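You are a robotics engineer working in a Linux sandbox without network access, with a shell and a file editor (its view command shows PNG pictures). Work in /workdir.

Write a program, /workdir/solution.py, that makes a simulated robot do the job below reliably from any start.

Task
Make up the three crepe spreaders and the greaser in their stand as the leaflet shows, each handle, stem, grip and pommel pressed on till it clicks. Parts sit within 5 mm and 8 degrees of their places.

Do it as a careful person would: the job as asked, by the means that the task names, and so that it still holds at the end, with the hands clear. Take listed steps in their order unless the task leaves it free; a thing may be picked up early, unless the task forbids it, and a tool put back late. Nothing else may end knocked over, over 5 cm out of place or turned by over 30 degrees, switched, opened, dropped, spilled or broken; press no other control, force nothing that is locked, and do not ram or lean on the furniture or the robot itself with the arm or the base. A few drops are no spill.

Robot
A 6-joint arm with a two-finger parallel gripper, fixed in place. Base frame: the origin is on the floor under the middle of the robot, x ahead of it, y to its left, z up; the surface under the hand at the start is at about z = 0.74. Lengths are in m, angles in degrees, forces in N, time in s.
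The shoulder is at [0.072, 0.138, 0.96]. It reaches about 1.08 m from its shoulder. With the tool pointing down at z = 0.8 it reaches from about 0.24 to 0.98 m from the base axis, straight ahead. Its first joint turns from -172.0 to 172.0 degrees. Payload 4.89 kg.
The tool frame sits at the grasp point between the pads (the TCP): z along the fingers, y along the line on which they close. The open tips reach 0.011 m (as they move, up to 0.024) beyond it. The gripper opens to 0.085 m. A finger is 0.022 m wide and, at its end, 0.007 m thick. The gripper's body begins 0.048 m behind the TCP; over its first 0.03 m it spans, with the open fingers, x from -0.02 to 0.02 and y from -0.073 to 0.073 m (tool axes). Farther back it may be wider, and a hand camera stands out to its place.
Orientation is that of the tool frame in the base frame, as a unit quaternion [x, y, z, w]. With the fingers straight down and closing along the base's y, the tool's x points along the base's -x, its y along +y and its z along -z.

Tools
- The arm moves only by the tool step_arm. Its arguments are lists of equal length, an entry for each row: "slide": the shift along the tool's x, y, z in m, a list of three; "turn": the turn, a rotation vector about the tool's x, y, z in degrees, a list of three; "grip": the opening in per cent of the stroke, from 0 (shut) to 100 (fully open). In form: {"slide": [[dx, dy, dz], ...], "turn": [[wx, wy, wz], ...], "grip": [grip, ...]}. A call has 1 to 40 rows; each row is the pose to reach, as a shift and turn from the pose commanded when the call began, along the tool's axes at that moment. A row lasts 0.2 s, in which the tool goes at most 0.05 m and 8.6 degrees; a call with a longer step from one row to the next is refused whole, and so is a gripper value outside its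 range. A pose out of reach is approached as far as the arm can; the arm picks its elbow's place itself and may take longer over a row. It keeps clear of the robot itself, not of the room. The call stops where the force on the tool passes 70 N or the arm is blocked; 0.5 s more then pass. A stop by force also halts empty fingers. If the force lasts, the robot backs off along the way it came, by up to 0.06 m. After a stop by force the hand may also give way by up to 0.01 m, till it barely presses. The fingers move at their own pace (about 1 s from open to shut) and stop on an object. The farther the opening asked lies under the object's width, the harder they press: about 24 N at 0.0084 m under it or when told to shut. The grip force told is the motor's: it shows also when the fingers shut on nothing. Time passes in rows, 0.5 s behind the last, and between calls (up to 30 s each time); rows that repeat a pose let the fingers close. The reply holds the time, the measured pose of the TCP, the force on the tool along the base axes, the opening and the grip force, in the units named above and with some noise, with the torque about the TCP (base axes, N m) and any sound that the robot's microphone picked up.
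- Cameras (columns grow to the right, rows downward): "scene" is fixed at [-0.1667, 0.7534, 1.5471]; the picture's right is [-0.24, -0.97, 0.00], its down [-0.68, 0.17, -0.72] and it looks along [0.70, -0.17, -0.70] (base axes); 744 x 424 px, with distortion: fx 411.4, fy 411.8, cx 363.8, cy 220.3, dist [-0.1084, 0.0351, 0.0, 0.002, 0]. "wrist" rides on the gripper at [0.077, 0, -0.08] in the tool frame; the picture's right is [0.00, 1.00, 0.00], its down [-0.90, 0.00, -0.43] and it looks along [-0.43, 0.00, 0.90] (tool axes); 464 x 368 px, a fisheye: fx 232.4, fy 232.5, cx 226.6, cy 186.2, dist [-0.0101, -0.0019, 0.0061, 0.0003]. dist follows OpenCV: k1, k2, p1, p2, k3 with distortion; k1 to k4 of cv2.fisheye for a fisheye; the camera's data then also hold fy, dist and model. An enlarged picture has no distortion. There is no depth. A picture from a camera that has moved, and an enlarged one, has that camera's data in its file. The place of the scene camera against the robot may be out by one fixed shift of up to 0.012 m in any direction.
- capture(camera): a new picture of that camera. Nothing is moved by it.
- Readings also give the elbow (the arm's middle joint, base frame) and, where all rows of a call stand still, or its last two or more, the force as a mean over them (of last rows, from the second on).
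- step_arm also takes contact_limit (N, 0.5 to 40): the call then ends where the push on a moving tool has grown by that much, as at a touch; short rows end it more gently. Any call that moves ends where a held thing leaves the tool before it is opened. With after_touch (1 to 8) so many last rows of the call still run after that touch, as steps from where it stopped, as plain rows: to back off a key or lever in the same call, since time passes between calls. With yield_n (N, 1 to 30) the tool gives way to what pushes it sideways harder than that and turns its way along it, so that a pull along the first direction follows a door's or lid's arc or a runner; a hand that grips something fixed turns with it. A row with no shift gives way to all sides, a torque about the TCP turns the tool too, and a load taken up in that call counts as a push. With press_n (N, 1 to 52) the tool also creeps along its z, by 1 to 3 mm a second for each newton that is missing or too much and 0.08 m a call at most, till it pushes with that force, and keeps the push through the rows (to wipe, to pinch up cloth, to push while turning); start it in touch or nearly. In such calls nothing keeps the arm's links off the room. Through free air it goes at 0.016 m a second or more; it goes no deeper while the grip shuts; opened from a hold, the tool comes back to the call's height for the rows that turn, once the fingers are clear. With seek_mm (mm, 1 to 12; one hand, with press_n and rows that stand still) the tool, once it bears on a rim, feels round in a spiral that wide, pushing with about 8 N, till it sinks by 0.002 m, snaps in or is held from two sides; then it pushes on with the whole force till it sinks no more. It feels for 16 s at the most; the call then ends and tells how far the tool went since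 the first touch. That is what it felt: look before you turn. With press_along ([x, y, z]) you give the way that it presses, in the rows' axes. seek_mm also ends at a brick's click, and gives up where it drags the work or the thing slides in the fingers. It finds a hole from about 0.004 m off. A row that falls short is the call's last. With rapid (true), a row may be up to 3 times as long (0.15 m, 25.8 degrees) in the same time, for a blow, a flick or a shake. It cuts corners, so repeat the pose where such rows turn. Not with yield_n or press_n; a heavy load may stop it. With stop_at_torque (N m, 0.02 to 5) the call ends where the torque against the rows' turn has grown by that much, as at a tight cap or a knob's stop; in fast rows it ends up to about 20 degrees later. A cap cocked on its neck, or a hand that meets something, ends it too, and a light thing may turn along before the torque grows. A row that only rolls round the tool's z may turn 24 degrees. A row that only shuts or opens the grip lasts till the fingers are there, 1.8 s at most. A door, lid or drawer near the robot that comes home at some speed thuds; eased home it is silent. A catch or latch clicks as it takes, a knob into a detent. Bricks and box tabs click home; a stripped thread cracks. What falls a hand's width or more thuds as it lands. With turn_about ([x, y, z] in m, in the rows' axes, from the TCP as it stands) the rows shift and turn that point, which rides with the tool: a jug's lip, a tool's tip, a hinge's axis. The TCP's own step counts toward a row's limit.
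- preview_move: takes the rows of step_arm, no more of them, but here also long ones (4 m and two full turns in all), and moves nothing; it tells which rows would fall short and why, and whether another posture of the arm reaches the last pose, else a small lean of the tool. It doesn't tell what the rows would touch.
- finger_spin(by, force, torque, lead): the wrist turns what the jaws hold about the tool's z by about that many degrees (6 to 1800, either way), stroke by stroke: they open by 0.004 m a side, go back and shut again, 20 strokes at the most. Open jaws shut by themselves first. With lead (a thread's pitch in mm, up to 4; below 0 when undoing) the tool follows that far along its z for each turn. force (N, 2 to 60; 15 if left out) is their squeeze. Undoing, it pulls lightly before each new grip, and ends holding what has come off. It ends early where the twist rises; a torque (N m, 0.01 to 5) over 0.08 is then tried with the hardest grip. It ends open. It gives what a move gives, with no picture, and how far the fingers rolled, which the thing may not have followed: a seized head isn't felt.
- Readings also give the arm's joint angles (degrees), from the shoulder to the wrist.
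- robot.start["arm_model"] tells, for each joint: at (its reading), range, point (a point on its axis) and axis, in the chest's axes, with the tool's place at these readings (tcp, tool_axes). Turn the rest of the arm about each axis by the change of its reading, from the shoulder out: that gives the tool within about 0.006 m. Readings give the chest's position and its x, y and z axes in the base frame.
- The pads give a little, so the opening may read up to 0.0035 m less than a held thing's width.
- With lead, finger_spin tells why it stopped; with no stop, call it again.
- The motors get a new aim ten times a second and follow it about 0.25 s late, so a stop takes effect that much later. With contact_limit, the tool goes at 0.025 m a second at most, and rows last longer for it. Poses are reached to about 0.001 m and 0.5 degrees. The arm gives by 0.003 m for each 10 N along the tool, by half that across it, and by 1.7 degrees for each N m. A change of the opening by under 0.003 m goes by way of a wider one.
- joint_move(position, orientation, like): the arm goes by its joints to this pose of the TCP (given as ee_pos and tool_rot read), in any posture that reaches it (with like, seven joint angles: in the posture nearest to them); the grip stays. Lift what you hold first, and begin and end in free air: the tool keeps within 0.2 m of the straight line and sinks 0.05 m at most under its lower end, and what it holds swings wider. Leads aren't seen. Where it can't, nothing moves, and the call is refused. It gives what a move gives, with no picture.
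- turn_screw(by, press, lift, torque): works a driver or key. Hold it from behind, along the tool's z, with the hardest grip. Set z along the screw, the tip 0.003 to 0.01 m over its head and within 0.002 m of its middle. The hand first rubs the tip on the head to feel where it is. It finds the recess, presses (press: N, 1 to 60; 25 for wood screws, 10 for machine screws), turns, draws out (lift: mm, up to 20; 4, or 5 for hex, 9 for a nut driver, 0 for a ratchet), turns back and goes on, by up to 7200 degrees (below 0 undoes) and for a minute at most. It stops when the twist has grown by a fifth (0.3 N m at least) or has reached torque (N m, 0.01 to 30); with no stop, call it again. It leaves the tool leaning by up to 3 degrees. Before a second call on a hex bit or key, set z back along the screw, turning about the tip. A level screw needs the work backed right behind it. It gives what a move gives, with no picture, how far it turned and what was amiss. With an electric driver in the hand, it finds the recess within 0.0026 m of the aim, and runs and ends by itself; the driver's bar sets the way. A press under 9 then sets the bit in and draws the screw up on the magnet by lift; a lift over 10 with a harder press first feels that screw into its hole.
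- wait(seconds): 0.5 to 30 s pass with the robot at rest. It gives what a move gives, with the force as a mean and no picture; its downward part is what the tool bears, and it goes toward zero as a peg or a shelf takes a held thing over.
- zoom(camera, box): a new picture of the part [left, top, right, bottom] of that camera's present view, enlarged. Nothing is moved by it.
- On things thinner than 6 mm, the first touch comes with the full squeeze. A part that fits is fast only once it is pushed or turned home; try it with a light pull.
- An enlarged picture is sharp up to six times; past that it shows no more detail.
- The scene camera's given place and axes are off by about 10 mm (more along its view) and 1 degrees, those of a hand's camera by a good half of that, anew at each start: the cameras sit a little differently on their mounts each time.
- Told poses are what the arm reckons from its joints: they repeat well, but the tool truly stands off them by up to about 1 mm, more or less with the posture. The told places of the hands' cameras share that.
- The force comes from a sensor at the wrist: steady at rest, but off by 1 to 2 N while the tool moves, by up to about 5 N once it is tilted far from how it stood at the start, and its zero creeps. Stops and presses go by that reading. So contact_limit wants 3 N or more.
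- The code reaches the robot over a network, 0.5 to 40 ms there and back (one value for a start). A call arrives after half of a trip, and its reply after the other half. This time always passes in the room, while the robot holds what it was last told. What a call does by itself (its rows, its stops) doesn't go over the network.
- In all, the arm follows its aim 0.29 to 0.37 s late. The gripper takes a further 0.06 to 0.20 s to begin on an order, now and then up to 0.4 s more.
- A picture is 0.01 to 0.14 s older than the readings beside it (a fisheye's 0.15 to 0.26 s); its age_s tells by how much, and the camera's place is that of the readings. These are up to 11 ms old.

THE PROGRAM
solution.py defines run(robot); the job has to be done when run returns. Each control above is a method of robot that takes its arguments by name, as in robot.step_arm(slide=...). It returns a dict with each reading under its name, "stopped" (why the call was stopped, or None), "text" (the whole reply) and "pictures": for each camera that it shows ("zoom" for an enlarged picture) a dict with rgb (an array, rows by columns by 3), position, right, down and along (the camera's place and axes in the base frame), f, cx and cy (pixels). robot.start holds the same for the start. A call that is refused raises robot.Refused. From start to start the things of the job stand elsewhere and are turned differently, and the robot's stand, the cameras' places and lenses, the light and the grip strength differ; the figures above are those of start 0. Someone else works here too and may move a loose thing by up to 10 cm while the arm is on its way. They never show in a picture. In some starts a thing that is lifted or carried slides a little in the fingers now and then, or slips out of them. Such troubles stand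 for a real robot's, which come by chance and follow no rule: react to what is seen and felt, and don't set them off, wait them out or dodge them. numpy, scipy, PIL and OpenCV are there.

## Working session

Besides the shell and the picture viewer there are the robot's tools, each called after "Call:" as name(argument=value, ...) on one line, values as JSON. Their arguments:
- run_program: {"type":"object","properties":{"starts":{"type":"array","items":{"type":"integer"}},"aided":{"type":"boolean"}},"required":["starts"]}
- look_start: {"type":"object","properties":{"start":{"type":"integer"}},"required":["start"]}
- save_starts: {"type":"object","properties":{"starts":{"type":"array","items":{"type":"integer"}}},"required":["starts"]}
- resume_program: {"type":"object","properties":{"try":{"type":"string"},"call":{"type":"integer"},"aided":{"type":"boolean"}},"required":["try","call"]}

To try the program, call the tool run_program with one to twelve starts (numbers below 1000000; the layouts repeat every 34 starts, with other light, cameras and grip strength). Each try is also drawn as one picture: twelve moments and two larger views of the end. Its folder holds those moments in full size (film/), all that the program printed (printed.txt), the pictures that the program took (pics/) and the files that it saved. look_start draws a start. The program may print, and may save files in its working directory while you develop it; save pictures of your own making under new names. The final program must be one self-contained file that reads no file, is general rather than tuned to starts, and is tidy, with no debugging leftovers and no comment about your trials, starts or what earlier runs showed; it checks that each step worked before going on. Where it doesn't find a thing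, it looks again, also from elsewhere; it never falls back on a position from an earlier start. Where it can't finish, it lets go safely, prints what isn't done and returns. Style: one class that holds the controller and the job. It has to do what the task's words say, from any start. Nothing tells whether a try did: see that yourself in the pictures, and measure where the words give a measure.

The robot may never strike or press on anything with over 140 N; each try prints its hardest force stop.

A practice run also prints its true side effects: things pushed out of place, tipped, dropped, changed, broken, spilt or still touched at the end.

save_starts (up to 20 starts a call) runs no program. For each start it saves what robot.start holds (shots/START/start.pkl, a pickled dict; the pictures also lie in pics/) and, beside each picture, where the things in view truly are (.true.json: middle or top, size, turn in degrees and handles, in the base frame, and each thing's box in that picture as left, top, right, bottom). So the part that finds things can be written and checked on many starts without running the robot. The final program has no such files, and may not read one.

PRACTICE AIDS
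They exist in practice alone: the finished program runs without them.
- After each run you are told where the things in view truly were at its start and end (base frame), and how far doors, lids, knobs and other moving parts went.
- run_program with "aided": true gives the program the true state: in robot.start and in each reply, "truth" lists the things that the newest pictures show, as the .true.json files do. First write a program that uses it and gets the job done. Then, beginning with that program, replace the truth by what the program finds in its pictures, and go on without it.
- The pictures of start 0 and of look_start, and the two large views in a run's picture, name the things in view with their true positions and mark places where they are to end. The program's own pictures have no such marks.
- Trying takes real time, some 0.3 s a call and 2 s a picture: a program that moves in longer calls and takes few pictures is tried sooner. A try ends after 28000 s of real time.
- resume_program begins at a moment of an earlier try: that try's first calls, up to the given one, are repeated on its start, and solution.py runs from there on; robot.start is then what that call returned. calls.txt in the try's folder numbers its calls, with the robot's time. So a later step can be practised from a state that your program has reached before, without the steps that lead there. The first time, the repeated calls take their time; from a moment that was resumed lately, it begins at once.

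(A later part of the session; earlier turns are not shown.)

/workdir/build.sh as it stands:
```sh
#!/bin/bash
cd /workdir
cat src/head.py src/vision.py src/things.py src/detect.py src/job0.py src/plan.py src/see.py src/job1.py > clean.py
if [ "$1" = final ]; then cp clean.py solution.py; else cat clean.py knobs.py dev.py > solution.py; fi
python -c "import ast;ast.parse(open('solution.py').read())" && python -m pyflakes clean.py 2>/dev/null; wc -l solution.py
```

Call:
run_program(starts=[20,55,56,57,58,59,60,54], aided=true)

```text
start 20: the program ran to its end; ended at 79 s after 39 calls; force stops 0; side effects: none; picture: runs/026_start20/film.png
truly, at the start (base frame, m): spreader stand middle [0.533, 0.618, 0.756], turned -46.0 degrees; short spreader bar middle [0.293, 0.833, 0.76], turned -110.0 degrees; medium spreader bar middle [0.29, 0.571, 0.76], turned -45.0 degrees; long spreader bar middle [0.175, 0.549, 0.76], turned -59.0 degrees; felt puck middle [0.526, 0.347, 0.754], turned 168.0 degrees; short spreader handle middle [0.717, 0.341, 0.81], turned -34.0 degrees; red grip middle [0.816, 0.474, 0.757], turned -127.0 degrees; medium spreader handle middle [0.621, 0.406, 0.822], turned -34.0 degrees; green grip middle [0.84, 0.254, 0.757], turned -20.0 degrees; long spreader handle middle [0.669, 0.373, 0.835], turned -34.0 degrees; blue grip middle [0.48, 0.409, 0.757], turned -72.0 degrees; greaser stem middle [0.769, 0.307, 0.797], turned -34.0 degrees; black pommel middle [0.609, 0.205, 0.756], turned -22.0 degrees; drilled block middle [0.695, 0.356, 0.758], turned -34.0 degrees
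truly, at the end (base frame, m): spreader stand middle [0.533, 0.618, 0.756], turned -46.0 degrees; short spreader bar middle [0.293, 0.833, 0.76], turned -110.0 degrees; medium spreader bar middle [0.29, 0.571, 0.76], turned -45.0 degrees; long spreader bar middle [0.175, 0.549, 0.76], turned -59.0 degrees; felt puck middle [0.526, 0.347, 0.754], turned 168.0 degrees; short spreader handle middle [0.717, 0.341, 0.81], turned -34.0 degrees; red grip middle [0.816, 0.474, 0.757], turned -127.0 degrees; medium spreader handle middle [0.621, 0.406, 0.822], turned -34.0 degrees; green grip middle [0.84, 0.254, 0.757], turned -20.0 degrees; long spreader handle middle [0.669, 0.373, 0.835], turned -34.0 degrees; blue grip middle [0.48, 0.409, 0.757], turned -72.0 degrees; greaser stem middle [0.769, 0.307, 0.797], turned -34.0 degrees; black pommel middle [0.609, 0.205, 0.756], turned -22.0 degrees; drilled block middle [0.695, 0.356, 0.758], turned -34.0 degrees
Traceback (most recent call last):
  File "solution.py", line 1091, in face
    if self.room(pose[None], self.balls(opening), self.solids())[0] > 0.015 and self.travel(pose, opening):
                                                                                ~~~~~~~~~~~^^^^^^^^^^^^^^^
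  File "solution.py", line 927, in travel
    self.drive(rows, opening)
    ~~~~~~~~~~^^^^^^^^^^^^^^^
  File "solution.py", line 2050, in _drive2
    if BUMP and hasattr(_D, 'job') and len(rows) > 8 and not getattr(_D, 'bumped', 0) and _D.rng.uniform() < BUMP and _D.mark < 1e8:
                                                                                                                      ^^^^^^^
AttributeError: 'types.SimpleNamespace' object has no attribute 'mark'

Stopped: 'types.SimpleNamespace' object has no attribute 'mark'.
Stopped: 'types.SimpleNamespace' object has no attribute 'mark'.
Not in place: long bar, medium bar, short bar, long handle, medium handle, short handle, blue grip, green grip, red grip, felt puck, greaser stem, black pommel.
real 104 cpu 9 views 24

start 55: the program ran to its end; ended at 82 s after 36 calls; force stops 0; side effects: none; picture: runs/026_start55/film.png
truly, at the start (base frame, m): spreader stand middle [0.548, 0.567, 0.756], turned -42.0 degrees; short spreader bar middle [0.369, 0.682, 0.76], turned -64.0 degrees; medium spreader bar middle [0.406, 0.385, 0.76], turned -140.0 degrees; long spreader bar middle [0.327, 0.847, 0.76], turned 119.0 degrees; felt puck middle [0.732, 0.174, 0.754], turned 3.0 degrees; short spreader handle middle [0.856, 0.435, 0.81], turned -13.0 degrees; red grip middle [0.809, 0.117, 0.757], turned 16.0 degrees; medium spreader handle middle [0.743, 0.461, 0.822], turned -13.0 degrees; green grip middle [0.551, 0.282, 0.757], turned -116.0 degrees; long spreader handle middle [0.8, 0.448, 0.835], turned -13.0 degrees; blue grip middle [0.939, 0.274, 0.757], turned -17.0 degrees; greaser stem middle [0.917, 0.421, 0.797], turned -13.0 degrees; black pommel middle [0.647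, 0.285, 0.756], turned 147.0 degrees
truly, at the end (base frame, m): spreader stand middle [0.548, 0.567, 0.756], turned -42.0 degrees; short spreader bar middle [0.369, 0.682, 0.76], turned -64.0 degrees; medium spreader bar middle [0.406, 0.385, 0.76], turned -140.0 degrees; long spreader bar middle [0.327, 0.847, 0.76], turned 119.0 degrees; felt puck middle [0.732, 0.174, 0.754], turned 3.0 degrees; short spreader handle middle [0.856, 0.435, 0.81], turned -13.0 degrees; red grip middle [0.809, 0.117, 0.757], turned 16.0 degrees; medium spreader handle middle [0.743, 0.461, 0.822], turned -13.0 degrees; green grip middle [0.551, 0.282, 0.757], turned -116.0 degrees; long spreader handle middle [0.8, 0.448, 0.835], turned -13.0 degrees; blue grip middle [0.939, 0.274, 0.757], turned -17.0 degrees; greaser stem middle [0.917, 0.421, 0.797], turned -13.0 degrees; black pommel middle [0.647, 0.285, 0.756], turned 147.0 degrees
Traceback (most recent call last):
  File "solution.py", line 1091, in face
    if self.room(pose[None], self.balls(opening), self.solids())[0] > 0.015 and self.travel(pose, opening):
                                                                                ~~~~~~~~~~~^^^^^^^^^^^^^^^
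  File "solution.py", line 927, in travel
    self.drive(rows, opening)
    ~~~~~~~~~~^^^^^^^^^^^^^^^
  File "solution.py", line 2050, in _drive2
    if BUMP and hasattr(_D, 'job') and len(rows) > 8 and not getattr(_D, 'bumped', 0) and _D.rng.uniform() < BUMP and _D.mark < 1e8:
                                                                                                                      ^^^^^^^
AttributeError: 'types.SimpleNamespace' object has no attribute 'mark'

Stopped: 'types.SimpleNamespace' object has no attribute 'mark'.
Not in place: long bar, medium bar, short bar, long handle, medium handle, short handle, blue grip, green grip, red grip, felt puck, greaser stem, black pommel.
real 103 cpu 9 views 20

start 56: the program ran to its end; ended at 9 s after 5 calls; force stops 0; side effects: none; picture: runs/026_start56/film.png
truly, at the start (base frame, m): spreader stand middle [0.603, 0.6, 0.756], turned 135.0 degrees; short spreader bar middle [0.249, 0.721, 0.76], turned -12.0 degrees; medium spreader bar middle [0.291, 0.549, 0.76], turned -28.0 degrees; long spreader bar middle [0.44, 0.784, 0.76], turned 136.0 degrees; felt puck middle [0.458, 0.464, 0.754], turned 134.0 degrees; short spreader handle middle [0.814, 0.332, 0.81], turned -45.0 degrees; red grip middle [0.748, 0.176, 0.757], turned 90.0 degrees; medium spreader handle middle [0.732, 0.414, 0.822], turned -45.0 degrees; green grip middle [0.621, 0.365, 0.757], turned 57.0 degrees; long spreader handle middle [0.773, 0.373, 0.835], turned -45.0 degrees; blue grip middle [0.486, 0.395, 0.757], turned -62.0 degrees; greaser stem middle [0.857, 0.288, 0.797], turned -45.0 degrees; black pommel middle [0.878, 0.429, 0.756], turned -162.0 degrees
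truly, at the end (base frame, m): spreader stand middle [0.603, 0.6, 0.756], turned 135.0 degrees; short spreader bar middle [0.249, 0.721, 0.76], turned -12.0 degrees; medium spreader bar middle [0.291, 0.549, 0.76], turned -28.0 degrees; long spreader bar middle [0.44, 0.784, 0.76], turned 136.0 degrees; felt puck middle [0.458, 0.464, 0.754], turned 134.0 degrees; short spreader handle middle [0.814, 0.332, 0.81], turned -45.0 degrees; red grip middle [0.748, 0.176, 0.757], turned 90.0 degrees; medium spreader handle middle [0.732, 0.414, 0.822], turned -45.0 degrees; green grip middle [0.621, 0.365, 0.757], turned 57.0 degrees; long spreader handle middle [0.773, 0.373, 0.835], turned -45.0 degrees; blue grip middle [0.486, 0.395, 0.757], turned -62.0 degrees; greaser stem middle [0.857, 0.288, 0.797], turned -45.0 degrees; black pommel middle [0.878, 0.429, 0.756], turned -162.0 degrees
Traceback (most recent call last):
  File "solution.py", line 1091, in face
    if self.room(pose[None], self.balls(opening), self.solids())[0] > 0.015 and self.travel(pose, opening):
                                                                                ~~~~~~~~~~~^^^^^^^^^^^^^^^
  File "solution.py", line 927, in travel
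    self.drive(rows, opening)
    ~~~~~~~~~~^^^^^^^^^^^^^^^
  File "solution.py", line 2050, in _drive2
    if BUMP and hasattr(_D, 'job') and len(rows) > 8 and not getattr(_D, 'bumped', 0) and _D.rng.uniform() < BUMP and _D.mark < 1e8:
                                                                                                                      ^^^^^^^
AttributeError: 'types.SimpleNamespace' object has no attribute 'mark'

Stopped: 'types.SimpleNamespace' object has no attribute 'mark'.
Not in place: long bar, medium bar, short bar, long handle, medium handle, short handle, blue grip, green grip, red grip, felt puck, greaser stem, black pommel.
real 12 cpu 1 views 2

start 57: the program ran to its end; ended at 13 s after 7 calls; force stops 0; side effects: none; picture: runs/026_start57/film.png
truly, at the start (base frame, m): spreader stand middle [0.501, 0.515, 0.756], turned -45.0 degrees; short spreader bar middle [0.205, 0.655, 0.76], turned 76.0 degrees; medium spreader bar middle [0.425, 0.724, 0.76], turned -53.0 degrees; long spreader bar middle [0.277, 0.867, 0.76], turned 152.0 degrees; felt puck middle [0.786, 0.556, 0.754], turned -69.0 degrees; short spreader handle middle [0.777, 0.336, 0.81], turned -62.0 degrees; red grip middle [0.603, 0.265, 0.757], turned -35.0 degrees; medium spreader handle middle [0.723, 0.439, 0.822], turned -62.0 degrees; green grip middle [0.643, 0.196, 0.757], turned 156.0 degrees; long spreader handle middle [0.75, 0.387, 0.835], turned -62.0 degrees; blue grip middle [0.643, 0.641, 0.757], turned 40.0 degrees; greaser stem middle [0.806, 0.281, 0.797], turned -62.0 degrees; black pommel middle [0.669, 0.577, 0.756], turned -120.0 degrees; drilled block middle [0.765, 0.359, 0.758], turned -62.0 degrees
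truly, at the end (base frame, m): spreader stand middle [0.501, 0.515, 0.756], turned -45.0 degrees; short spreader bar middle [0.205, 0.655, 0.76], turned 76.0 degrees; medium spreader bar middle [0.425, 0.724, 0.76], turned -53.0 degrees; long spreader bar middle [0.277, 0.867, 0.76], turned 152.0 degrees; felt puck middle [0.786, 0.556, 0.754], turned -69.0 degrees; short spreader handle middle [0.777, 0.336, 0.81], turned -62.0 degrees; red grip middle [0.603, 0.265, 0.757], turned -35.0 degrees; medium spreader handle middle [0.723, 0.439, 0.822], turned -62.0 degrees; green grip middle [0.643, 0.196, 0.757], turned 156.0 degrees; long spreader handle middle [0.75, 0.387, 0.835], turned -62.0 degrees; blue grip middle [0.643, 0.641, 0.757], turned 40.0 degrees; greaser stem middle [0.806, 0.281, 0.797], turned -62.0 degrees; black pommel middle [0.669, 0.577, 0.756], turned -120.0 degrees
Traceback (most recent call last):
  File "solution.py", line 1091, in face
    if self.room(pose[None], self.balls(opening), self.solids())[0] > 0.015 and self.travel(pose, opening):
                                                                                ~~~~~~~~~~~^^^^^^^^^^^^^^^
  File "solution.py", line 927, in travel
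    self.drive(rows, opening)
    ~~~~~~~~~~^^^^^^^^^^^^^^^
  File "solution.py", line 2050, in _drive2
    if BUMP and hasattr(_D, 'job') and len(rows) > 8 and not getattr(_D, 'bumped', 0) and _D.rng.uniform() < BUMP and _D.mark < 1e8:
                                                                                                                      ^^^^^^^
AttributeError: 'types.SimpleNamespace' object has no attribute 'mark'

Stopped: 'types.SimpleNamespace' object has no attribute 'mark'.
Not in place: long bar, medium bar, short bar, long handle, medium handle, short handle, blue grip, green grip, red grip, felt puck, greaser stem, black pommel.
real 16 cpu 1 views 3

start 58: the program ran to its end; ended at 859 s after 420 calls; force stops 0; side effects: none; picture: runs/026_start58/film.png
truly, at the start (base frame, m): spreader stand middle [0.627, 0.622, 0.756], turned -45.0 degrees; short spreader bar middle [0.351, 0.705, 0.76], turned 100.0 degrees; medium spreader bar middle [0.476, 0.844, 0.76], turned 77.0 degrees; long spreader bar middle [0.289, 0.848, 0.76], turned -66.0 degrees; felt puck middle [0.494, 0.518, 0.754], turned 20.0 degrees; short spreader handle middle [0.86, 0.406, 0.81], turned -45.0 degrees; red grip middle [0.925, 0.289, 0.757], turned 162.0 degrees; medium spreader handle middle [0.778, 0.488, 0.822], turned -45.0 degrees; green grip middle [0.866, 0.584, 0.757], turned 77.0 degrees; long spreader handle middle [0.819, 0.447, 0.835], turned -45.0 degrees; blue grip middle [0.649, 0.345, 0.757], turned 140.0 degrees; greaser stem middle [0.904, 0.362, 0.797], turned -45.0 degrees; black pommel middle [0.705, 0.365, 0.756], turned 177.0 degrees
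truly, at the end (base frame, m): spreader stand middle [0.627, 0.622, 0.756], turned -45.0 degrees; short spreader bar middle [0.551, 0.705, 0.774], turned 135.0 degrees; medium spreader bar middle [0.599, 0.658, 0.774], turned 135.0 degrees; long spreader bar middle [0.647, 0.611, 0.774], turned 135.0 degrees; felt puck middle [0.7, 0.558, 0.775], turned 68.0 degrees; short spreader handle middle [0.551, 0.705, 0.842], turned -45.0 degrees; red grip middle [0.551, 0.705, 0.895], turned -71.0 degrees; medium spreader handle middle [0.598, 0.658, 0.855], turned -66.0 degrees; green grip middle [0.598, 0.658, 0.92], turned 70.0 degrees; long spreader handle middle [0.647, 0.611, 0.867], turned -30.0 degrees; blue grip middle [0.647, 0.611, 0.945], turned 155.0 degrees; greaser stem middle [0.7, 0.558, 0.81], turned 15.0 degrees; black pommel middle [0.7, 0.558, 0.848], turned 154.0 degrees
Looking again: the long bar slipped out of the fingers.
Looking again: the hand ran into something.
The spreaders and the greaser are made up.
real 1217 cpu 52 views 138

start 59: the program ran to its end; ended at 13 s after 8 calls; force stops 0; side effects: none; picture: runs/026_start59/film.png
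truly, at the start (base frame, m): spreader stand middle [0.625, 0.482, 0.756], turned 168.0 degrees; short spreader bar middle [0.723, 0.816, 0.76], turned 121.0 degrees; medium spreader bar middle [0.722, 0.679, 0.76], turned -100.0 degrees; long spreader bar middle [0.523, 0.714, 0.76], turned -97.0 degrees; felt puck middle [0.617, 0.249, 0.754], turned -30.0 degrees; short spreader handle middle [0.719, 0.148, 0.81], turned -95.0 degrees; red grip middle [0.914, 0.057, 0.757], turned -176.0 degrees; medium spreader handle middle [0.729, 0.263, 0.822], turned -95.0 degrees; green grip middle [0.59, 0.171, 0.757], turned 22.0 degrees; long spreader handle middle [0.724, 0.206, 0.835], turned -95.0 degrees; blue grip middle [0.534, 0.269, 0.757], turned -130.0 degrees; greaser stem middle [0.714, 0.086, 0.797], turned -95.0 degrees; black pommel middle [0.436, 0.243, 0.756], turned 175.0 degrees; drilled block middle [0.721, 0.174, 0.758], turned -95.0 degrees
truly, at the end (base frame, m): spreader stand middle [0.625, 0.482, 0.756], turned 168.0 degrees; short spreader bar middle [0.723, 0.816, 0.76], turned 121.0 degrees; medium spreader bar middle [0.722, 0.679, 0.76], turned -100.0 degrees; long spreader bar middle [0.523, 0.714, 0.76], turned -97.0 degrees; felt puck middle [0.617, 0.249, 0.754], turned -30.0 degrees; short spreader handle middle [0.719, 0.148, 0.81], turned -95.0 degrees; red grip middle [0.914, 0.057, 0.757], turned -176.0 degrees; medium spreader handle middle [0.729, 0.263, 0.822], turned -95.0 degrees; green grip middle [0.59, 0.171, 0.757], turned 22.0 degrees; long spreader handle middle [0.724, 0.206, 0.835], turned -95.0 degrees; blue grip middle [0.534, 0.269, 0.757], turned -130.0 degrees; greaser stem middle [0.714, 0.086, 0.797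], turned -95.0 degrees; black pommel middle [0.436, 0.243, 0.756], turned 175.0 degrees; drilled block middle [0.721, 0.174, 0.758], turned -95.0 degrees
Traceback (most recent call last):
  File "solution.py", line 1091, in face
    if self.room(pose[None], self.balls(opening), self.solids())[0] > 0.015 and self.travel(pose, opening):
                                                                                ~~~~~~~~~~~^^^^^^^^^^^^^^^
  File "solution.py", line 927, in travel
    self.drive(rows, opening)
    ~~~~~~~~~~^^^^^^^^^^^^^^^
  File "solution.py", line 2050, in _drive2
    if BUMP and hasattr(_D, 'job') and len(rows) > 8 and not getattr(_D, 'bumped', 0) and _D.rng.uniform() < BUMP and _D.mark < 1e8:
                                                                                                                      ^^^^^^^
AttributeError: 'types.SimpleNamespace' object has no attribute 'mark'

Stopped: 'types.SimpleNamespace' object has no attribute 'mark'.
Stopped: 'types.SimpleNamespace' object has no attribute 'mark'.
Not in place: long bar, medium bar, short bar, long handle, medium handle, short handle, blue grip, green grip, red grip, felt puck, greaser stem, black pommel.
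real 19 cpu 1 views 4

start 60: the program ran to its end; ended at 13 s after 7 calls; force stops 0; side effects: none; picture: runs/026_start60/film.png
truly, at the start (base frame, m): spreader stand middle [0.463, 0.449, 0.756], turned 62.0 degrees; short spreader bar middle [0.288, 0.805, 0.76], turned 119.0 degrees; medium spreader bar middle [0.349, 0.611, 0.76], turned 145.0 degrees; long spreader bar middle [0.202, 0.647, 0.76], turned 87.0 degrees; felt puck middle [0.532, 0.227, 0.754], turned -69.0 degrees; short spreader handle middle [0.789, 0.335, 0.81], turned -45.0 degrees; red grip middle [0.849, 0.511, 0.757], turned -98.0 degrees; medium spreader handle middle [0.707, 0.417, 0.822], turned -45.0 degrees; green grip middle [0.591, 0.317, 0.757], turned -150.0 degrees; long spreader handle middle [0.748, 0.376, 0.835], turned -45.0 degrees; blue grip middle [0.675, 0.248, 0.757], turned 91.0 degrees; greaser stem middle [0.833, 0.291, 0.797], turned -45.0 degrees; black pommel middle [0.648, 0.188, 0.756], turned 142.0 degrees
truly, at the end (base frame, m): spreader stand middle [0.463, 0.449, 0.756], turned 62.0 degrees; short spreader bar middle [0.288, 0.805, 0.76], turned 119.0 degrees; medium spreader bar middle [0.349, 0.611, 0.76], turned 145.0 degrees; long spreader bar middle [0.202, 0.647, 0.76], turned 87.0 degrees; felt puck middle [0.532, 0.227, 0.754], turned -69.0 degrees; short spreader handle middle [0.789, 0.335, 0.81], turned -45.0 degrees; red grip middle [0.849, 0.511, 0.757], turned -98.0 degrees; medium spreader handle middle [0.707, 0.417, 0.822], turned -45.0 degrees; green grip middle [0.591, 0.317, 0.757], turned -150.0 degrees; long spreader handle middle [0.748, 0.376, 0.835], turned -45.0 degrees; blue grip middle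 [0.675, 0.248, 0.757], turned 91.0 degrees; greaser stem middle [0.833, 0.291, 0.797], turned -45.0 degrees; black pommel middle [0.648, 0.188, 0.756], turned 142.0 degrees
Traceback (most recent call last):
  File "solution.py", line 1091, in face
    if self.room(pose[None], self.balls(opening), self.solids())[0] > 0.015 and self.travel(pose, opening):
                                                                                ~~~~~~~~~~~^^^^^^^^^^^^^^^
  File "solution.py", line 927, in travel
    self.drive(rows, opening)
    ~~~~~~~~~~^^^^^^^^^^^^^^^
  File "solution.py", line 2050, in _drive2
    if BUMP and hasattr(_D, 'job') and len(rows) > 8 and not getattr(_D, 'bumped', 0) and _D.rng.uniform() < BUMP and _D.mark < 1e8:
                                                                                                                      ^^^^^^^
AttributeError: 'types.SimpleNamespace' object has no attribute 'mark'

Stopped: 'types.SimpleNamespace' object has no attribute 'mark'.
Not in place: long bar, medium bar, short bar, long handle, medium handle, short handle, blue grip, green grip, red grip, felt puck, greaser stem, black pommel.
real 16 cpu 1 views 3

start 54: the program ran to its end; ended at 822 s after 463 calls; force stops 0; side effects: none; picture: runs/026_start54/film.png
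truly, at the start (base frame, m): spreader stand middle [0.533, 0.618, 0.756], turned -46.0 degrees; short spreader bar middle [0.293, 0.833, 0.76], turned -110.0 degrees; medium spreader bar middle [0.29, 0.571, 0.76], turned -45.0 degrees; long spreader bar middle [0.175, 0.549, 0.76], turned -59.0 degrees; felt puck middle [0.526, 0.347, 0.754], turned 168.0 degrees; short spreader handle middle [0.717, 0.341, 0.81], turned -34.0 degrees; red grip middle [0.816, 0.474, 0.757], turned -127.0 degrees; medium spreader handle middle [0.621, 0.406, 0.822], turned -34.0 degrees; green grip middle [0.84, 0.254, 0.757], turned -20.0 degrees; long spreader handle middle [0.669, 0.373, 0.835], turned -34.0 degrees; blue grip middle [0.48, 0.409, 0.757], turned -72.0 degrees; greaser stem middle [0.769, 0.307, 0.797], turned -34.0 degrees; black pommel middle [0.609, 0.205, 0.756], turned -22.0 degrees; drilled block middle [0.695, 0.356, 0.758], turned -34.0 degrees
truly, at the end (base frame, m): spreader stand middle [0.533, 0.618, 0.756], turned -46.0 degrees; short spreader bar middle [0.46, 0.702, 0.774], turned -46.0 degrees; medium spreader bar middle [0.506, 0.655, 0.774], turned -46.0 degrees; long spreader bar middle [0.553, 0.606, 0.774], turned -46.0 degrees; felt puck middle [0.605, 0.553, 0.775], turned 152.0 degrees; short spreader handle middle [0.46, 0.702, 0.842], turned 32.0 degrees; red grip middle [0.46, 0.702, 0.895], turned -60.0 degrees; medium spreader handle middle [0.506, 0.655, 0.855], turned 22.0 degrees; green grip middle [0.506, 0.655, 0.92], turned 62.0 degrees; long spreader handle middle [0.554, 0.606, 0.867], turned -38.0 degrees; blue grip middle [0.554, 0.606, 0.945], turned -34.0 degrees; greaser stem middle [0.605, 0.553, 0.81], turned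 -45.0 degrees; black pommel middle [0.605, 0.553, 0.848], turned -30.0 degrees
Looking again: the long bar slipped out of the fingers.
Looking again: the short bar slipped out of the fingers.
Looking again: the hand ran into something.
Looking again: the long handle slipped out of the fingers.
The spreaders and the greaser are made up.
real 1133 cpu 42 views 155
```

```bash
cd /workdir && sed -i "s/if BUMP and hasattr(_D, 'job') and len(rows) > 8 and not getattr(_D, 'bumped', 0) and _D.rng.uniform() < BUMP and _D.mark < 1e8:/if BUMP and getattr(_D, 'mark', 1e9) < 1e8 and len(rows) > 8 and not getattr(_D, 'bumped', 0) and _D.rng.uniform() < BUMP:/" dev.py && ./build.sh && for s in 54 58; do grep -n "TIGHT\|SAY\|DEV\|choose_move\|NO ROUTE" runs/026_start$s/log.txt | cut -c1-170; echo; done
```

```text
2091 solution.py
1:[6s c3] TIGHT x.................... 1 mm, 5.8 s, off 0.3
93:[86s c44] choose_move long bar cost 0.1 w0.018 pick [175.1 550.8 785.4] y-149.0 l179.9 dare 0.0  cpu0.0
100:[104s c54]     [171.7 579.4 836. ] y-147.5 l179.8 F [0.6, -0.4, 0.2] w 0.0 DEV DROP 
102:[104s c54] SAY Looking again: the long bar slipped out of the fingers.
120:[147s c70] choose_move long bar cost 0.1 w0.018 pick [175.4 550.2 785.5] y-149.1 l180.0 dare 0.0  cpu0.0
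145:[188s c90] choose_move medium bar cost 0.1 w0.018 pick [290.9 573.1 785.5] y-134.8 l179.9 dare 0.0  cpu0.0
170:[221s c112] choose_move short bar cost 0.3 w0.018 pick [293.7 836.1 785.8] y159.9 l179.8 dare 0.0  cpu0.0
182:[242s c128]     [484.1 704.6 851. ] y-135.7 l179.5 F [0.4, 0.0, 0.1] w 0.0 DEV DROP 
184:[242s c128] SAY Looking again: the short bar slipped out of the fingers.
185:[242s c128] DEV BUMP None
187:[254s c130] SAY Looking again: the hand ran into something.
209:[274s c138] choose_move short bar cost 1.3 w0.018 pick [485.1 703.9 818.1] y-135.6 l172.9 dare 0.0  cpu0.0
235:[304s c156] choose_move long handle cost 0.5 w0.013 pick [670.1 373.7 920. ] y-161.1 l179.9 dare 0.0  cpu0.1
242:[323s c166]     [573.9 584.5 987.1] y-135.3 l179.9 F [0.7, -0.1, 0.6] w 0.0 DEV DROP 
244:[323s c166] SAY Looking again: the long handle slipped out of the fingers.
332:[347s c174] choose_move long handle cost 4.7 w0.013 pick [419.6 476.6 785.2] y-122.1 l135.0 dare 0.0  cpu0.2
501:[487s c291] choose_move medium handle cost 0.6 w0.013 pick [621.6 406.  895. ] y-153.6 l180.0 dare 0.0  cpu0.1
535:[527s c311] choose_move short handle cost 0.6 w0.013 pick [718.5 341.3 870. ] y-161.1 l179.9 dare 0.0  cpu0.1
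563:[570s c334] choose_move blue grip cost 0.2 w0.023 pick [480.4 409.2 770.2] y-172.5 l179.9 dare 0.0  cpu0.0
589:[605s c352] choose_move green grip cost 0.3 w0.023 pick [840.5 254.1 770.3] y-172.5 l179.8 dare 0.0  cpu0.0
615:[648s c373] choose_move red grip cost 0.2 w0.023 pick [816.  473.8 770.3] y-157.5 l179.9 dare 0.0  cpu0.0
641:[690s c394] choose_move felt puck cost 0.2 w0.055 pick [527.1 347.1 773.5] y-157.5 l179.9 dare 0.0  cpu0.0
671:[722s c416] choose_move greaser stem cost 0.9 w0.012 pick [769.7 306.9 836. ] y-168.6 l179.8 dare 0.0  cpu0.1
703:[753s c435] choose_move black pommel cost 0.3 w0.033 pick [610.1 205.5 771.5] y-172.5 l180.0 dare 0.0  cpu0.0
805:[822s c463] SAY The spreaders and the greaser are made up.
806:[822s c463] SAY real 1133 cpu 42 views 155

91:[84s c43] choose_move long bar cost 0.2 w0.018 pick [288.9 850.  785.6] y-156.1 l179.8 dare 0.0  cpu0.0
98:[106s c54]     [392.4 815.9 861.5] y-151.3 l179.6 F [0.1, 0.1, -0.2] w 0.0 DEV DROP 
100:[106s c54] SAY Looking again: the long bar slipped out of the fingers.
124:[130s c61] choose_move long bar cost 12.6 w0.04 pick [405.5 765.  767.6] y-165.1 l157.5 dare 0.002 REST None [-1.  0.  0.] cpu6.2
170:[217s c96] choose_move long bar cost 5.5 w0.018 pick [127.7 747.2 835.9] y-7.3 l127.5 dare 0.0  cpu0.3
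171:[237s c99] TIGHT ......................................................xxxxx 6 mm, 20.5 s, off 0.5
195:[270s c120] choose_move medium bar cost 5.7 w0.018 pick [449.7 851.7 786.7] y166.9 l142.6 dare 0.0  cpu0.2
201:[288s c133] DEV BUMP medium bar
203:[300s c135] SAY Looking again: the hand ran into something.
374:[400s c169] choose_move medium bar cost 0.0 w0.018 pick [153.4 743.6 785.8] y-97.0 l180.0 dare 0.0  cpu0.0
411:[461s c201] choose_move short bar cost 0.2 w0.018 pick [350.6 706.4 785.7] y-169.9 l179.9 dare 0.0  cpu0.0
440:[491s c222] choose_move long handle cost 0.5 w0.013 pick [819.6 447.8 919.8] y-157.6 l179.9 dare 0.0  cpu0.1
468:[526s c243] choose_move medium handle cost 0.6 w0.013 pick [778.5 489.1 894.8] y-157.6 l179.8 dare 0.0  cpu0.1
496:[563s c264] choose_move short handle cost 1.3 w0.013 pick [859.1 406.3 869.8] y-165.1 l172.6 dare 0.0  cpu0.1
524:[608s c289] choose_move blue grip cost 0.1 w0.023 pick [648.3 346.4 770.5] y-157.5 l180.0 dare 0.0  cpu0.0
550:[642s c308] choose_move green grip cost 2.1 w0.023 pick [862.3 583.5 769.8] y-150.0 l157.5 dare 0.0  cpu0.0
577:[680s c327] choose_move red grip cost 0.6 w0.023 pick [924.3 290.4 770.5] y142.5 l179.9 dare 0.0  cpu0.1
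603:[726s c347] choose_move felt puck cost 0.1 w0.055 pick [493.4 519.3 773.6] y-143.4 l180.0 dare 0.0  cpu0.0
637:[760s c371] choose_move greaser stem cost 1.3 w0.012 pick [902.2 362.7 835.8] y-165.1 l172.4 dare 0.0  cpu0.1
664:[794s c392] choose_move black pommel cost 0.1 w0.033 pick [704.4 366.4 771.8] y-157.5 l180.0 dare 0.0  cpu0.0
768:[859s c420] SAY The spreaders and the greaser are made up.
769:[859s c420] SAY real 1217 cpu 52 views 138
```

Call:
run_program(starts=[20,55,56,57,59,60], aided=true)

```text
start 20: the program ran to its end; ended at 1785 s after 711 calls; force stops 0; side effects: none; picture: runs/027_start20/film.png
truly, at the start (base frame, m): spreader stand middle [0.533, 0.618, 0.756], turned -46.0 degrees; short spreader bar middle [0.293, 0.833, 0.76], turned -110.0 degrees; medium spreader bar middle [0.29, 0.571, 0.76], turned -45.0 degrees; long spreader bar middle [0.175, 0.549, 0.76], turned -59.0 degrees; felt puck middle [0.526, 0.347, 0.754], turned 168.0 degrees; short spreader handle middle [0.717, 0.341, 0.81], turned -34.0 degrees; red grip middle [0.816, 0.474, 0.757], turned -127.0 degrees; medium spreader handle middle [0.621, 0.406, 0.822], turned -34.0 degrees; green grip middle [0.84, 0.254, 0.757], turned -20.0 degrees; long spreader handle middle [0.669, 0.373, 0.835], turned -34.0 degrees; blue grip middle [0.48, 0.409, 0.757], turned -72.0 degrees; greaser stem middle [0.769, 0.307, 0.797], turned -34.0 degrees; black pommel middle [0.609, 0.205, 0.756], turned -22.0 degrees; drilled block middle [0.695, 0.356, 0.758], turned -34.0 degrees
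truly, at the end (base frame, m): spreader stand middle [0.533, 0.618, 0.756], turned -46.0 degrees; short spreader bar middle [0.458, 0.701, 0.774], turned -46.0 degrees; medium spreader bar middle [0.505, 0.653, 0.774], turned -46.0 degrees; long spreader bar middle [0.552, 0.606, 0.774], turned -45.0 degrees; felt puck middle [0.606, 0.552, 0.775], turned 153.0 degrees; short spreader handle middle [0.458, 0.701, 0.842], turned 30.0 degrees; red grip middle [0.458, 0.7, 0.895], turned -60.0 degrees; medium spreader handle middle [0.505, 0.653, 0.855], turned -120.0 degrees; green grip middle [0.505, 0.653, 0.92], turned 70.0 degrees; long spreader handle middle [0.552, 0.605, 0.867], turned -7.0 degrees; blue grip middle [0.552, 0.605, 0.945], turned -34.0 degrees; greaser stem middle [0.727, 0.592, 0.758], turned 146.0 degrees; black pommel middle [0.609, 0.205, 0.756], turned -22.0 degrees; drilled block middle [0.695, 0.356, 0.758], turned -34.0 degrees
Looking again: the long bar slipped out of the fingers.
Looking again: the hand ran into something.
Looking again: the medium bar slipped out of the fingers.
Looking again: the short bar slipped out of the fingers.
Looking again: the medium handle slipped out of the fingers.
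Looking again: the greaser stem slipped out of the fingers.
DEV patience
real 1875 cpu 228 views 246

start 55: the program ran to its end; ended at 719 s after 356 calls; force stops 0; side effects: none; picture: runs/027_start55/film.png
truly, at the start (base frame, m): spreader stand middle [0.548, 0.567, 0.756], turned -42.0 degrees; short spreader bar middle [0.369, 0.682, 0.76], turned -64.0 degrees; medium spreader bar middle [0.406, 0.385, 0.76], turned -140.0 degrees; long spreader bar middle [0.327, 0.847, 0.76], turned 119.0 degrees; felt puck middle [0.732, 0.174, 0.754], turned 3.0 degrees; short spreader handle middle [0.856, 0.435, 0.81], turned -13.0 degrees; red grip middle [0.809, 0.117, 0.757], turned 16.0 degrees; medium spreader handle middle [0.743, 0.461, 0.822], turned -13.0 degrees; green grip middle [0.551, 0.282, 0.757], turned -116.0 degrees; long spreader handle middle [0.8, 0.448, 0.835], turned -13.0 degrees; blue grip middle [0.939, 0.274, 0.757], turned -17.0 degrees; greaser stem middle [0.917, 0.421, 0.797], turned -13.0 degrees; black pommel middle [0.647, 0.285, 0.756], turned 147.0 degrees
truly, at the end (base frame, m): spreader stand middle [0.548, 0.567, 0.756], turned -42.0 degrees; short spreader bar middle [0.468, 0.647, 0.774], turned -42.0 degrees; medium spreader bar middle [0.518, 0.602, 0.774], turned -42.0 degrees; long spreader bar middle [0.568, 0.557, 0.774], turned 138.0 degrees; felt puck middle [0.625, 0.507, 0.775], turned 14.0 degrees; short spreader handle middle [0.468, 0.647, 0.842], turned -12.0 degrees; red grip middle [0.468, 0.647, 0.895], turned 20.0 degrees; medium spreader handle middle [0.518, 0.602, 0.854], turned -28.0 degrees; green grip middle [0.518, 0.602, 0.92], turned -127.0 degrees; long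 spreader handle middle [0.567, 0.557, 0.867], turned 0.0 degrees; blue grip middle [0.567, 0.556, 0.945], turned 19.0 degrees; greaser stem middle [0.625, 0.507, 0.81], turned 33.0 degrees; black pommel middle [0.625, 0.507, 0.848], turned 123.0 degrees
Looking again: the long bar slipped out of the fingers.
Looking again: the medium bar slipped out of the fingers.
Looking again: the hand ran into something.
Looking again: the black pommel slipped out of the fingers.
The spreaders and the greaser are made up.
real 788 cpu 46 views 119

start 56: the program ran to its end; ended at 1084 s after 497 calls; force stops 0; side effects: none; picture: runs/027_start56/film.png
truly, at the start (base frame, m): spreader stand middle [0.603, 0.6, 0.756], turned 135.0 degrees; short spreader bar middle [0.249, 0.721, 0.76], turned -12.0 degrees; medium spreader bar middle [0.291, 0.549, 0.76], turned -28.0 degrees; long spreader bar middle [0.44, 0.784, 0.76], turned 136.0 degrees; felt puck middle [0.458, 0.464, 0.754], turned 134.0 degrees; short spreader handle middle [0.814, 0.332, 0.81], turned -45.0 degrees; red grip middle [0.748, 0.176, 0.757], turned 90.0 degrees; medium spreader handle middle [0.732, 0.414, 0.822], turned -45.0 degrees; green grip middle [0.621, 0.365, 0.757], turned 57.0 degrees; long spreader handle middle [0.773, 0.373, 0.835], turned -45.0 degrees; blue grip middle [0.486, 0.395, 0.757], turned -62.0 degrees; greaser stem middle [0.857, 0.288, 0.797], turned -45.0 degrees; black pommel middle [0.878, 0.429, 0.756], turned -162.0 degrees
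truly, at the end (base frame, m): spreader stand middle [0.603, 0.6, 0.756], turned 135.0 degrees; short spreader bar middle [0.678, 0.517, 0.774], turned -45.0 degrees; medium spreader bar middle [0.631, 0.564, 0.774], turned -45.0 degrees; long spreader bar middle [0.583, 0.611, 0.774], turned 135.0 degrees; felt puck middle [0.529, 0.665, 0.775], turned -180.0 degrees; short spreader handle middle [0.679, 0.517, 0.842], turned -52.0 degrees; red grip middle [0.679, 0.517, 0.895], turned 89.0 degrees; medium spreader handle middle [0.631, 0.565, 0.854], turned -53.0 degrees; green grip middle [0.631, 0.565, 0.92], turned 34.0 degrees; long spreader handle middle [0.583, 0.611, 0.867], turned -66.0 degrees; blue grip middle [0.583, 0.611, 0.945], turned -84.0 degrees; greaser stem middle [0.529, 0.665, 0.81], turned 30.0 degrees; black pommel middle [0.529, 0.665, 0.848], turned -170.0 degrees
Looking again: the long bar slipped out of the fingers.
Looking again: the medium bar slipped out of the fingers.
Looking again: the hand ran into something.
Looking again: the short bar slipped out of the fingers.
Looking again: the long handle slipped out of the fingers.
The spreaders and the greaser are made up.
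real 1121 cpu 74 views 168

start 57: the program ran to its end; ended at 701 s after 376 calls; force stops 0; side effects: none; picture: runs/027_start57/film.png
truly, at the start (base frame, m): spreader stand middle [0.501, 0.515, 0.756], turned -45.0 degrees; short spreader bar middle [0.205, 0.655, 0.76], turned 76.0 degrees; medium spreader bar middle [0.425, 0.724, 0.76], turned -53.0 degrees; long spreader bar middle [0.277, 0.867, 0.76], turned 152.0 degrees; felt puck middle [0.786, 0.556, 0.754], turned -69.0 degrees; short spreader handle middle [0.777, 0.336, 0.81], turned -62.0 degrees; red grip middle [0.603, 0.265, 0.757], turned -35.0 degrees; medium spreader handle middle [0.723, 0.439, 0.822], turned -62.0 degrees; green grip middle [0.643, 0.196, 0.757], turned 156.0 degrees; long spreader handle middle [0.75, 0.387, 0.835], turned -62.0 degrees; blue grip middle [0.643, 0.641, 0.757], turned 40.0 degrees; greaser stem middle [0.806, 0.281, 0.797], turned -62.0 degrees; black pommel middle [0.669, 0.577, 0.756], turned -120.0 degrees; drilled block middle [0.765, 0.359, 0.758], turned -62.0 degrees
truly, at the end (base frame, m): spreader stand middle [0.501, 0.515, 0.756], turned -45.0 degrees; short spreader bar middle [0.426, 0.598, 0.774], turned 135.0 degrees; medium spreader bar middle [0.472, 0.55, 0.774], turned -45.0 degrees; long spreader bar middle [0.52, 0.503, 0.774], turned 135.0 degrees; felt puck middle [0.574, 0.451, 0.775], turned -92.0 degrees; short spreader handle middle [0.426, 0.599, 0.842], turned 8.0 degrees; red grip middle [0.426, 0.599, 0.895], turned 40.0 degrees; medium spreader handle middle [0.472, 0.55, 0.854], turned -74.0 degrees; green grip middle [0.472, 0.55, 0.92], turned 149.0 degrees; long spreader handle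 middle [0.52, 0.504, 0.867], turned -44.0 degrees; blue grip middle [0.521, 0.504, 0.945], turned 17.0 degrees; greaser stem middle [0.574, 0.451, 0.81], turned -174.0 degrees; black pommel middle [0.574, 0.451, 0.848], turned -144.0 degrees
Looking again: the hand ran into something.
Looking again: the long bar slipped out of the fingers.
Looking again: the greaser stem slipped out of the fingers.
The spreaders and the greaser are made up.
real 816 cpu 42 views 126

start 59: the program ran to its end; ended at 877 s after 300 calls; force stops 0; side effects: none; picture: runs/027_start59/film.png
truly, at the start (base frame, m): spreader stand middle [0.625, 0.482, 0.756], turned 168.0 degrees; short spreader bar middle [0.723, 0.816, 0.76], turned 121.0 degrees; medium spreader bar middle [0.722, 0.679, 0.76], turned -100.0 degrees; long spreader bar middle [0.523, 0.714, 0.76], turned -97.0 degrees; felt puck middle [0.617, 0.249, 0.754], turned -30.0 degrees; short spreader handle middle [0.719, 0.148, 0.81], turned -95.0 degrees; red grip middle [0.914, 0.057, 0.757], turned -176.0 degrees; medium spreader handle middle [0.729, 0.263, 0.822], turned -95.0 degrees; green grip middle [0.59, 0.171, 0.757], turned 22.0 degrees; long spreader handle middle [0.724, 0.206, 0.835], turned -95.0 degrees; blue grip middle [0.534, 0.269, 0.757], turned -130.0 degrees; greaser stem middle [0.714, 0.086, 0.797], turned -95.0 degrees; black pommel middle [0.436, 0.243, 0.756], turned 175.0 degrees; drilled block middle [0.721, 0.174, 0.758], turned -95.0 degrees
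truly, at the end (base frame, m): spreader stand middle [0.581, 0.66, 0.756], turned -166.0 degrees; short spreader bar middle [0.72, 0.825, 0.76], turned 111.0 degrees; medium spreader bar middle [0.668, 0.466, 0.76], turned 167.0 degrees; long spreader bar middle [0.562, 0.648, 0.774], turned 14.0 degrees; felt puck middle [0.607, 0.308, 0.754], turned 7.0 degrees; short spreader handle middle [0.719, 0.148, 0.81], turned -95.0 degrees; red grip middle [0.914, 0.057, 0.757], turned -176.0 degrees; medium spreader handle middle [0.729, 0.263, 0.822], turned -95.0 degrees; green grip middle [0.59, 0.171, 0.757], turned 22.0 degrees; long spreader handle middle [0.724, 0.206, 0.835], turned -95.0 degrees; blue grip middle [0.534, 0.269, 0.757], turned -130.0 degrees; greaser stem middle [0.714, 0.086, 0.797], turned -95.0 degrees; black pommel middle [0.436, 0.243, 0.756], turned 175.0 degrees
Looking again: the medium bar slipped out of the fingers.
Looking again: the medium bar slipped out of the fingers.
Looking again: the hand ran into something.
Stopped: the medium bar would not go into its place.
Not in place: medium bar, short bar, long handle, medium handle, short handle, blue grip, green grip, red grip, felt puck, greaser stem, black pommel.
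real 917 cpu 165 views 129

start 60: the program ran to its end; ended at 1335 s after 566 calls; force stops 0; side effects: none; picture: runs/027_start60/film.png
truly, at the start (base frame, m): spreader stand middle [0.463, 0.449, 0.756], turned 62.0 degrees; short spreader bar middle [0.288, 0.805, 0.76], turned 119.0 degrees; medium spreader bar middle [0.349, 0.611, 0.76], turned 145.0 degrees; long spreader bar middle [0.202, 0.647, 0.76], turned 87.0 degrees; felt puck middle [0.532, 0.227, 0.754], turned -69.0 degrees; short spreader handle middle [0.789, 0.335, 0.81], turned -45.0 degrees; red grip middle [0.849, 0.511, 0.757], turned -98.0 degrees; medium spreader handle middle [0.707, 0.417, 0.822], turned -45.0 degrees; green grip middle [0.591, 0.317, 0.757], turned -150.0 degrees; long spreader handle middle [0.748, 0.376, 0.835], turned -45.0 degrees; blue grip middle [0.675, 0.248, 0.757], turned 91.0 degrees; greaser stem middle [0.833, 0.291, 0.797], turned -45.0 degrees; black pommel middle [0.648, 0.188, 0.756], turned 142.0 degrees
truly, at the end (base frame, m): spreader stand middle [0.463, 0.449, 0.756], turned 62.0 degrees; short spreader bar middle [0.405, 0.353, 0.774], turned 62.0 degrees; medium spreader bar middle [0.436, 0.412, 0.774], turned 63.0 degrees; long spreader bar middle [0.467, 0.471, 0.774], turned 62.0 degrees; felt puck middle [0.502, 0.538, 0.775], turned -58.0 degrees; short spreader handle middle [0.405, 0.353, 0.842], turned -28.0 degrees; red grip middle [0.404, 0.353, 0.895], turned -88.0 degrees; medium spreader handle middle [0.436, 0.412, 0.854], turned -9.0 degrees; green grip middle [0.436, 0.412, 0.92], turned -131.0 degrees; long spreader handle middle [0.467, 0.471, 0.867], turned -28.0 degrees; blue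 grip middle [0.467, 0.471, 0.945], turned 114.0 degrees; greaser stem middle [0.502, 0.538, 0.81], turned -35.0 degrees; black pommel middle [0.502, 0.538, 0.848], turned -28.0 degrees
Looking again: the hand ran into something.
Looking again: the long bar slipped out of the fingers.
Looking again: the short bar slipped out of the fingers.
Looking again: the medium handle slipped out of the fingers.
Looking again: the black pommel slipped out of the fingers.
Looking again: the black pommel slipped out of the fingers.
The spreaders and the greaser are made up.
real 1328 cpu 141 views 195
```

```bash
cd /workdir && grep -v "^          \|  v[0-9]* fit" runs/027_start59/log.txt | sed -n '20,140p' | cut -c1-190
```

```text
      black pommel [436.5 244.2 739.6] y-0.0 l0.0 cpu9.8
[86s c48] survey  cpu0.0
[86s c48] survey  cpu0.0
[86s c48] choose_move long bar cost 0.4 w0.018 pick [522.6 714.4 785.6] y173.2 l179.9 dare 0.0  cpu0.0
[102s c54] pick long bar True cpu0.4
[102s c55] gauge_hold True hold [ 0.23  0.16 45.71] axis [  0.15   0.14 -57.3 ] cpu0.1
[107s c57] gauge_hold True hold [ 0.03  0.16 44.61] axis [  0.2    0.06 -57.3 ] cpu0.0
[107s c58] measure_base long bar True cpu0.1
[119s c64]     [602.4 481.4 799.7] y-102.3 l179.7 F [0.8, -0.9, 0.5] w 0.0179 stopped in row 21: the force on the tool changed by as much as was ask 
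[119s c64] press long bar True off [-0.07  0.27  1.22] cpu0.0
[119s c64] insert long bar True cpu0.2
[122s c66] TRUTH LET GO long bar [603. 481. 774.] [ 18. 180.  40.]
[122s c66] survey  cpu0.0
[122s c67] confirm long bar True cpu0.1
[122s c67] install long bar  cpu0.8
[122s c67] survey  cpu0.0
[122s c67] survey  cpu0.0
[122s c67] choose_move medium bar cost 1.9 w0.018 pick [720.  680.3 785.3] y170.5 l165.1 dare 0.0  cpu0.0
[136s c75] pick medium bar True cpu0.6
[136s c76] gauge_hold True hold [ 9.42  0.14 44.72] axis [-14.91  -0.12 -55.33] cpu0.0
[143s c78] TRUTH SLID medium bar [-13.96  42.85  62.19]
[143s c78]     [712.4 544.3 860.4] y-131.4 l169.1 F [0.3, -0.6, 0.6] w 0.0 DEV DROP 
[143s c78] forget medium bar  cpu0.0
[143s c78] SAY Looking again: the medium bar slipped out of the fingers.
[150s c79] TRUTH LET GO medium bar [697. 593. 776.] [ 18. 150.  40.]
[167s c86] STUDY v43 medium bar [697.14 594.13 775.37] up [-0.32 -0.93 -0.19] on None err [ 0.14  1.13 -0.63] cpu2.5
[167s c86] survey  cpu0.0
[167s c86] survey  cpu0.0
[167s c86] survey  cpu0.0
[167s c86] choose_move medium bar cost 10.4 w0.04 pick [695.3 597.5 794. ] y-128.0 l158.7 dare 0.0 REST None [-1.  0.  0.] cpu1.0
[185s c93] pick medium bar True cpu0.5
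[185s c94] gauge_hold True hold [  8.47 -19.65  16.79] axis [ 0.15 57.3  -0.04] cpu0.3
[197s c97] gauge_hold True hold [  8.5 -19.6  16.6] axis [ 0.2  57.3  -0.14] cpu0.4
[202s c100]     [560.5  22.7 817.7] y-89.8 l126.8 F [0.7, -1.8, 0.9] w 0.04 stopped in row 9: the force on the tool changed by as much as was aske 
[206s c102] TRUTH LET GO medium bar [561.   3. 815.] [ 18. 150.  40.]
[206s c102] forget medium bar  cpu0.0
[206s c102] set_down True cpu0.9
[242s c113] STUDY v51 medium bar [561.17   4.27 814.73] up [-1.  0. -0.] on None err [ 0.17  1.27 -0.27] cpu2.8
[242s c113] survey  cpu0.0
[242s c113] survey  cpu0.0
[242s c113] survey  cpu0.0
[242s c113] choose_move medium bar cost 8.4 w0.018 pick [536.1   4.1 822.6] y-179.5 l142.5 dare 0.0  cpu0.6
[260s c116] TIGHT ..................................................xxxx 6 mm, 18.3 s, off 0.4
[267s c122] pick medium bar True cpu1.2
[267s c123] gauge_hold True hold [-31.31   0.13  32.86] axis [ 45.41   0.21 -34.95] cpu0.0
[275s c124] TRUTH MOVED stand [625. 482. 756.] [582. 636. 756.]
[275s c124] TRUTH SLID medium bar [19.97  2.02 34.87]
[275s c124] TRUTH MOVED long bar [603. 481. 774.] [561. 627. 774.]
[275s c124] TRUTH MOVED felt puck [617. 249. 754.] [607. 308. 754.]
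[275s c125] gauge_hold False hold [-31.31   0.13  32.86] axis [ 45.41   0.21 -34.95] cpu0.2
[275s c127] measure_base medium bar False cpu0.2
[278s c128] TRUTH MOVED stand [582. 636. 756.] [581. 657. 756.]
[278s c128] TRUTH MOVED short bar [723. 816. 760.] [721. 823. 760.]
[278s c128] TRUTH SLID medium bar [-4.34 -1.44 -4.87]
[278s c128] TRUTH MOVED long bar [561. 627. 774.] [562. 646. 774.]
[280s c130] TRUTH SLID medium bar [ 3.43  0.98 -1.94]
[284s c133]     [666.6 460.3 823.4] y77.9 l127.9 F [-2.7, -3.9, -0.4] w 0.0179 stopped in row 5: the force on the tool changed by as much as was aske 
[285s c134]     [666.9 460.5 823.8] y77.9 l128.1 F [-2.5, -3.6, 0.2] w 0.0179 stopped in row 3: the force on the tool changed by as much as was aske 
[285s c134] press medium bar False off [ 0.92  0.32 25.02] cpu0.0
[288s c137] gauge_hold False hold [-31.31   0.13  32.86] axis [ 45.41   0.21 -34.95] cpu0.1
[288s c139] measure_base medium bar False cpu0.2
[296s c145]     [666.8 459.4 821.4] y78.4 l127.8 F [-2.6, -1.4, -0.8] w 0.0179 stopped in row 6: the force on the tool changed by as much as was aske 
[298s c146]     [666.3 459.2 819.6] y77.7 l127.6 F [-2.0, -1.7, -1.2] w 0.0179 stopped in row 5: the force on the tool changed by as much as was aske 
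[298s c146] press medium bar False off [ 0.32 -0.98 20.82] cpu0.0
[301s c149] gauge_hold True hold [-17.81  -0.    47.28] axis [ 52.5    0.16 -22.96] cpu0.2
[301s c151] measure_base medium bar False cpu0.2
[301s c151] insert medium bar False cpu1.3
[317s c153] TRUTH SLID medium bar [-45.94  -2.02  18.72]
[317s c153] forget medium bar  cpu0.0
[317s c153] SAY Looking again: the medium bar slipped out of the fingers.
[325s c154] TRUTH LET GO medium bar [551.   3. 760.] [ 18. 150.  40.]
[355s c164] STUDY v69 medium bar [551.36   4.13 759.73] up [0. 0. 1.] on None err [ 0.36  1.13 -0.27] cpu3.8
[355s c164] survey  cpu0.0
[355s c164] survey  cpu0.0
[355s c164] survey  cpu0.0
[355s c164] choose_move medium bar cost 0.2 w0.018 pick [551.4   4.1 785.6] y-179.3 l180.0 dare 0.0  cpu0.0
[375s c171] pick medium bar True cpu0.4
[375s c172] gauge_hold True hold [ 0.63  0.19 45.71] axis [ -0.04  -0.01 -57.3 ] cpu0.0
[384s c174] gauge_hold True hold [ 0.72  0.29 45.26] axis [ -0.34  -0.01 -57.3 ] cpu0.0
[384s c176] measure_base medium bar False cpu0.2
[395s c182] press medium bar True off [ 0.    0.21 -3.8 ] cpu0.0
[395s c182] insert medium bar True cpu0.7
[396s c183] TRUTH SLID medium bar [0.63 0.1  9.59]
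[399s c184] TRUTH LET GO medium bar [668. 466. 760.] [ 18. 150.  40.]
[399s c184] survey  cpu0.0
[399s c184] survey  cpu0.0
[411s c192] push medium bar False cpu0.0
[411s c192] forget medium bar  cpu0.0
[411s c192] confirm medium bar False cpu0.1
[445s c204] STUDY v81 medium bar [668.48 466.69 759.73] up [ 0. -0.  1.] on None err [ 0.48  0.69 -0.27] cpu5.1
[445s c204] survey  cpu0.0
[445s c204] choose_move medium bar NO GRASP False cpu1.2
[445s c204] shove medium bar False cpu13.0
[445s c204] forget medium bar  cpu0.0
[477s c207] DEV BUMP None
[485s c209] SAY Looking again: the hand ran into something.
[516s c221] STUDY v88 medium bar [667.85 466.9  759.73] up [-0. -0.  1.] on None err [-0.15  0.9  -0.27] cpu4.3
[516s c221] survey  cpu0.0
[516s c221] survey  cpu0.0
[516s c221] survey  cpu0.0
[516s c221] choose_move medium bar NO GRASP False cpu1.1
[516s c221] shove medium bar False cpu14.3
[516s c221] forget medium bar  cpu0.0
[576s c234] STUDY v94 medium bar [668.09 466.53 759.73] up [ 0. -0.  1.] on None err [ 0.09  0.53 -0.27] cpu4.8
[576s c234] survey  cpu0.0
[576s c234] survey  cpu0.0
[576s c234] survey  cpu0.0
[576s c234] choose_move medium bar NO GRASP False cpu1.3
[576s c234] shove medium bar False cpu14.2
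[576s c234] forget medium bar  cpu0.0
[636s c247] STUDY v100 medium bar [667.42 467.6  759.73] up [-0. -0.  1.] on None err [-0.58  1.6  -0.27] cpu3.6
[636s c247] survey  cpu0.0
[636s c247] survey  cpu0.0
[636s c247] survey  cpu0.0
[636s c247] choose_move medium bar NO GRASP False cpu0.9
[636s c247] shove medium bar False cpu10.3
[636s c247] forget medium bar  cpu0.0
[691s c260] STUDY v106 medium bar [668.15 466.62 759.73] up [ 0. -0.  1.] on None err [ 0.15  0.62 -0.27] cpu3.4
[691s c260] survey  cpu0.0
[691s c260] survey  cpu0.0
[691s c260] survey  cpu0.0
```

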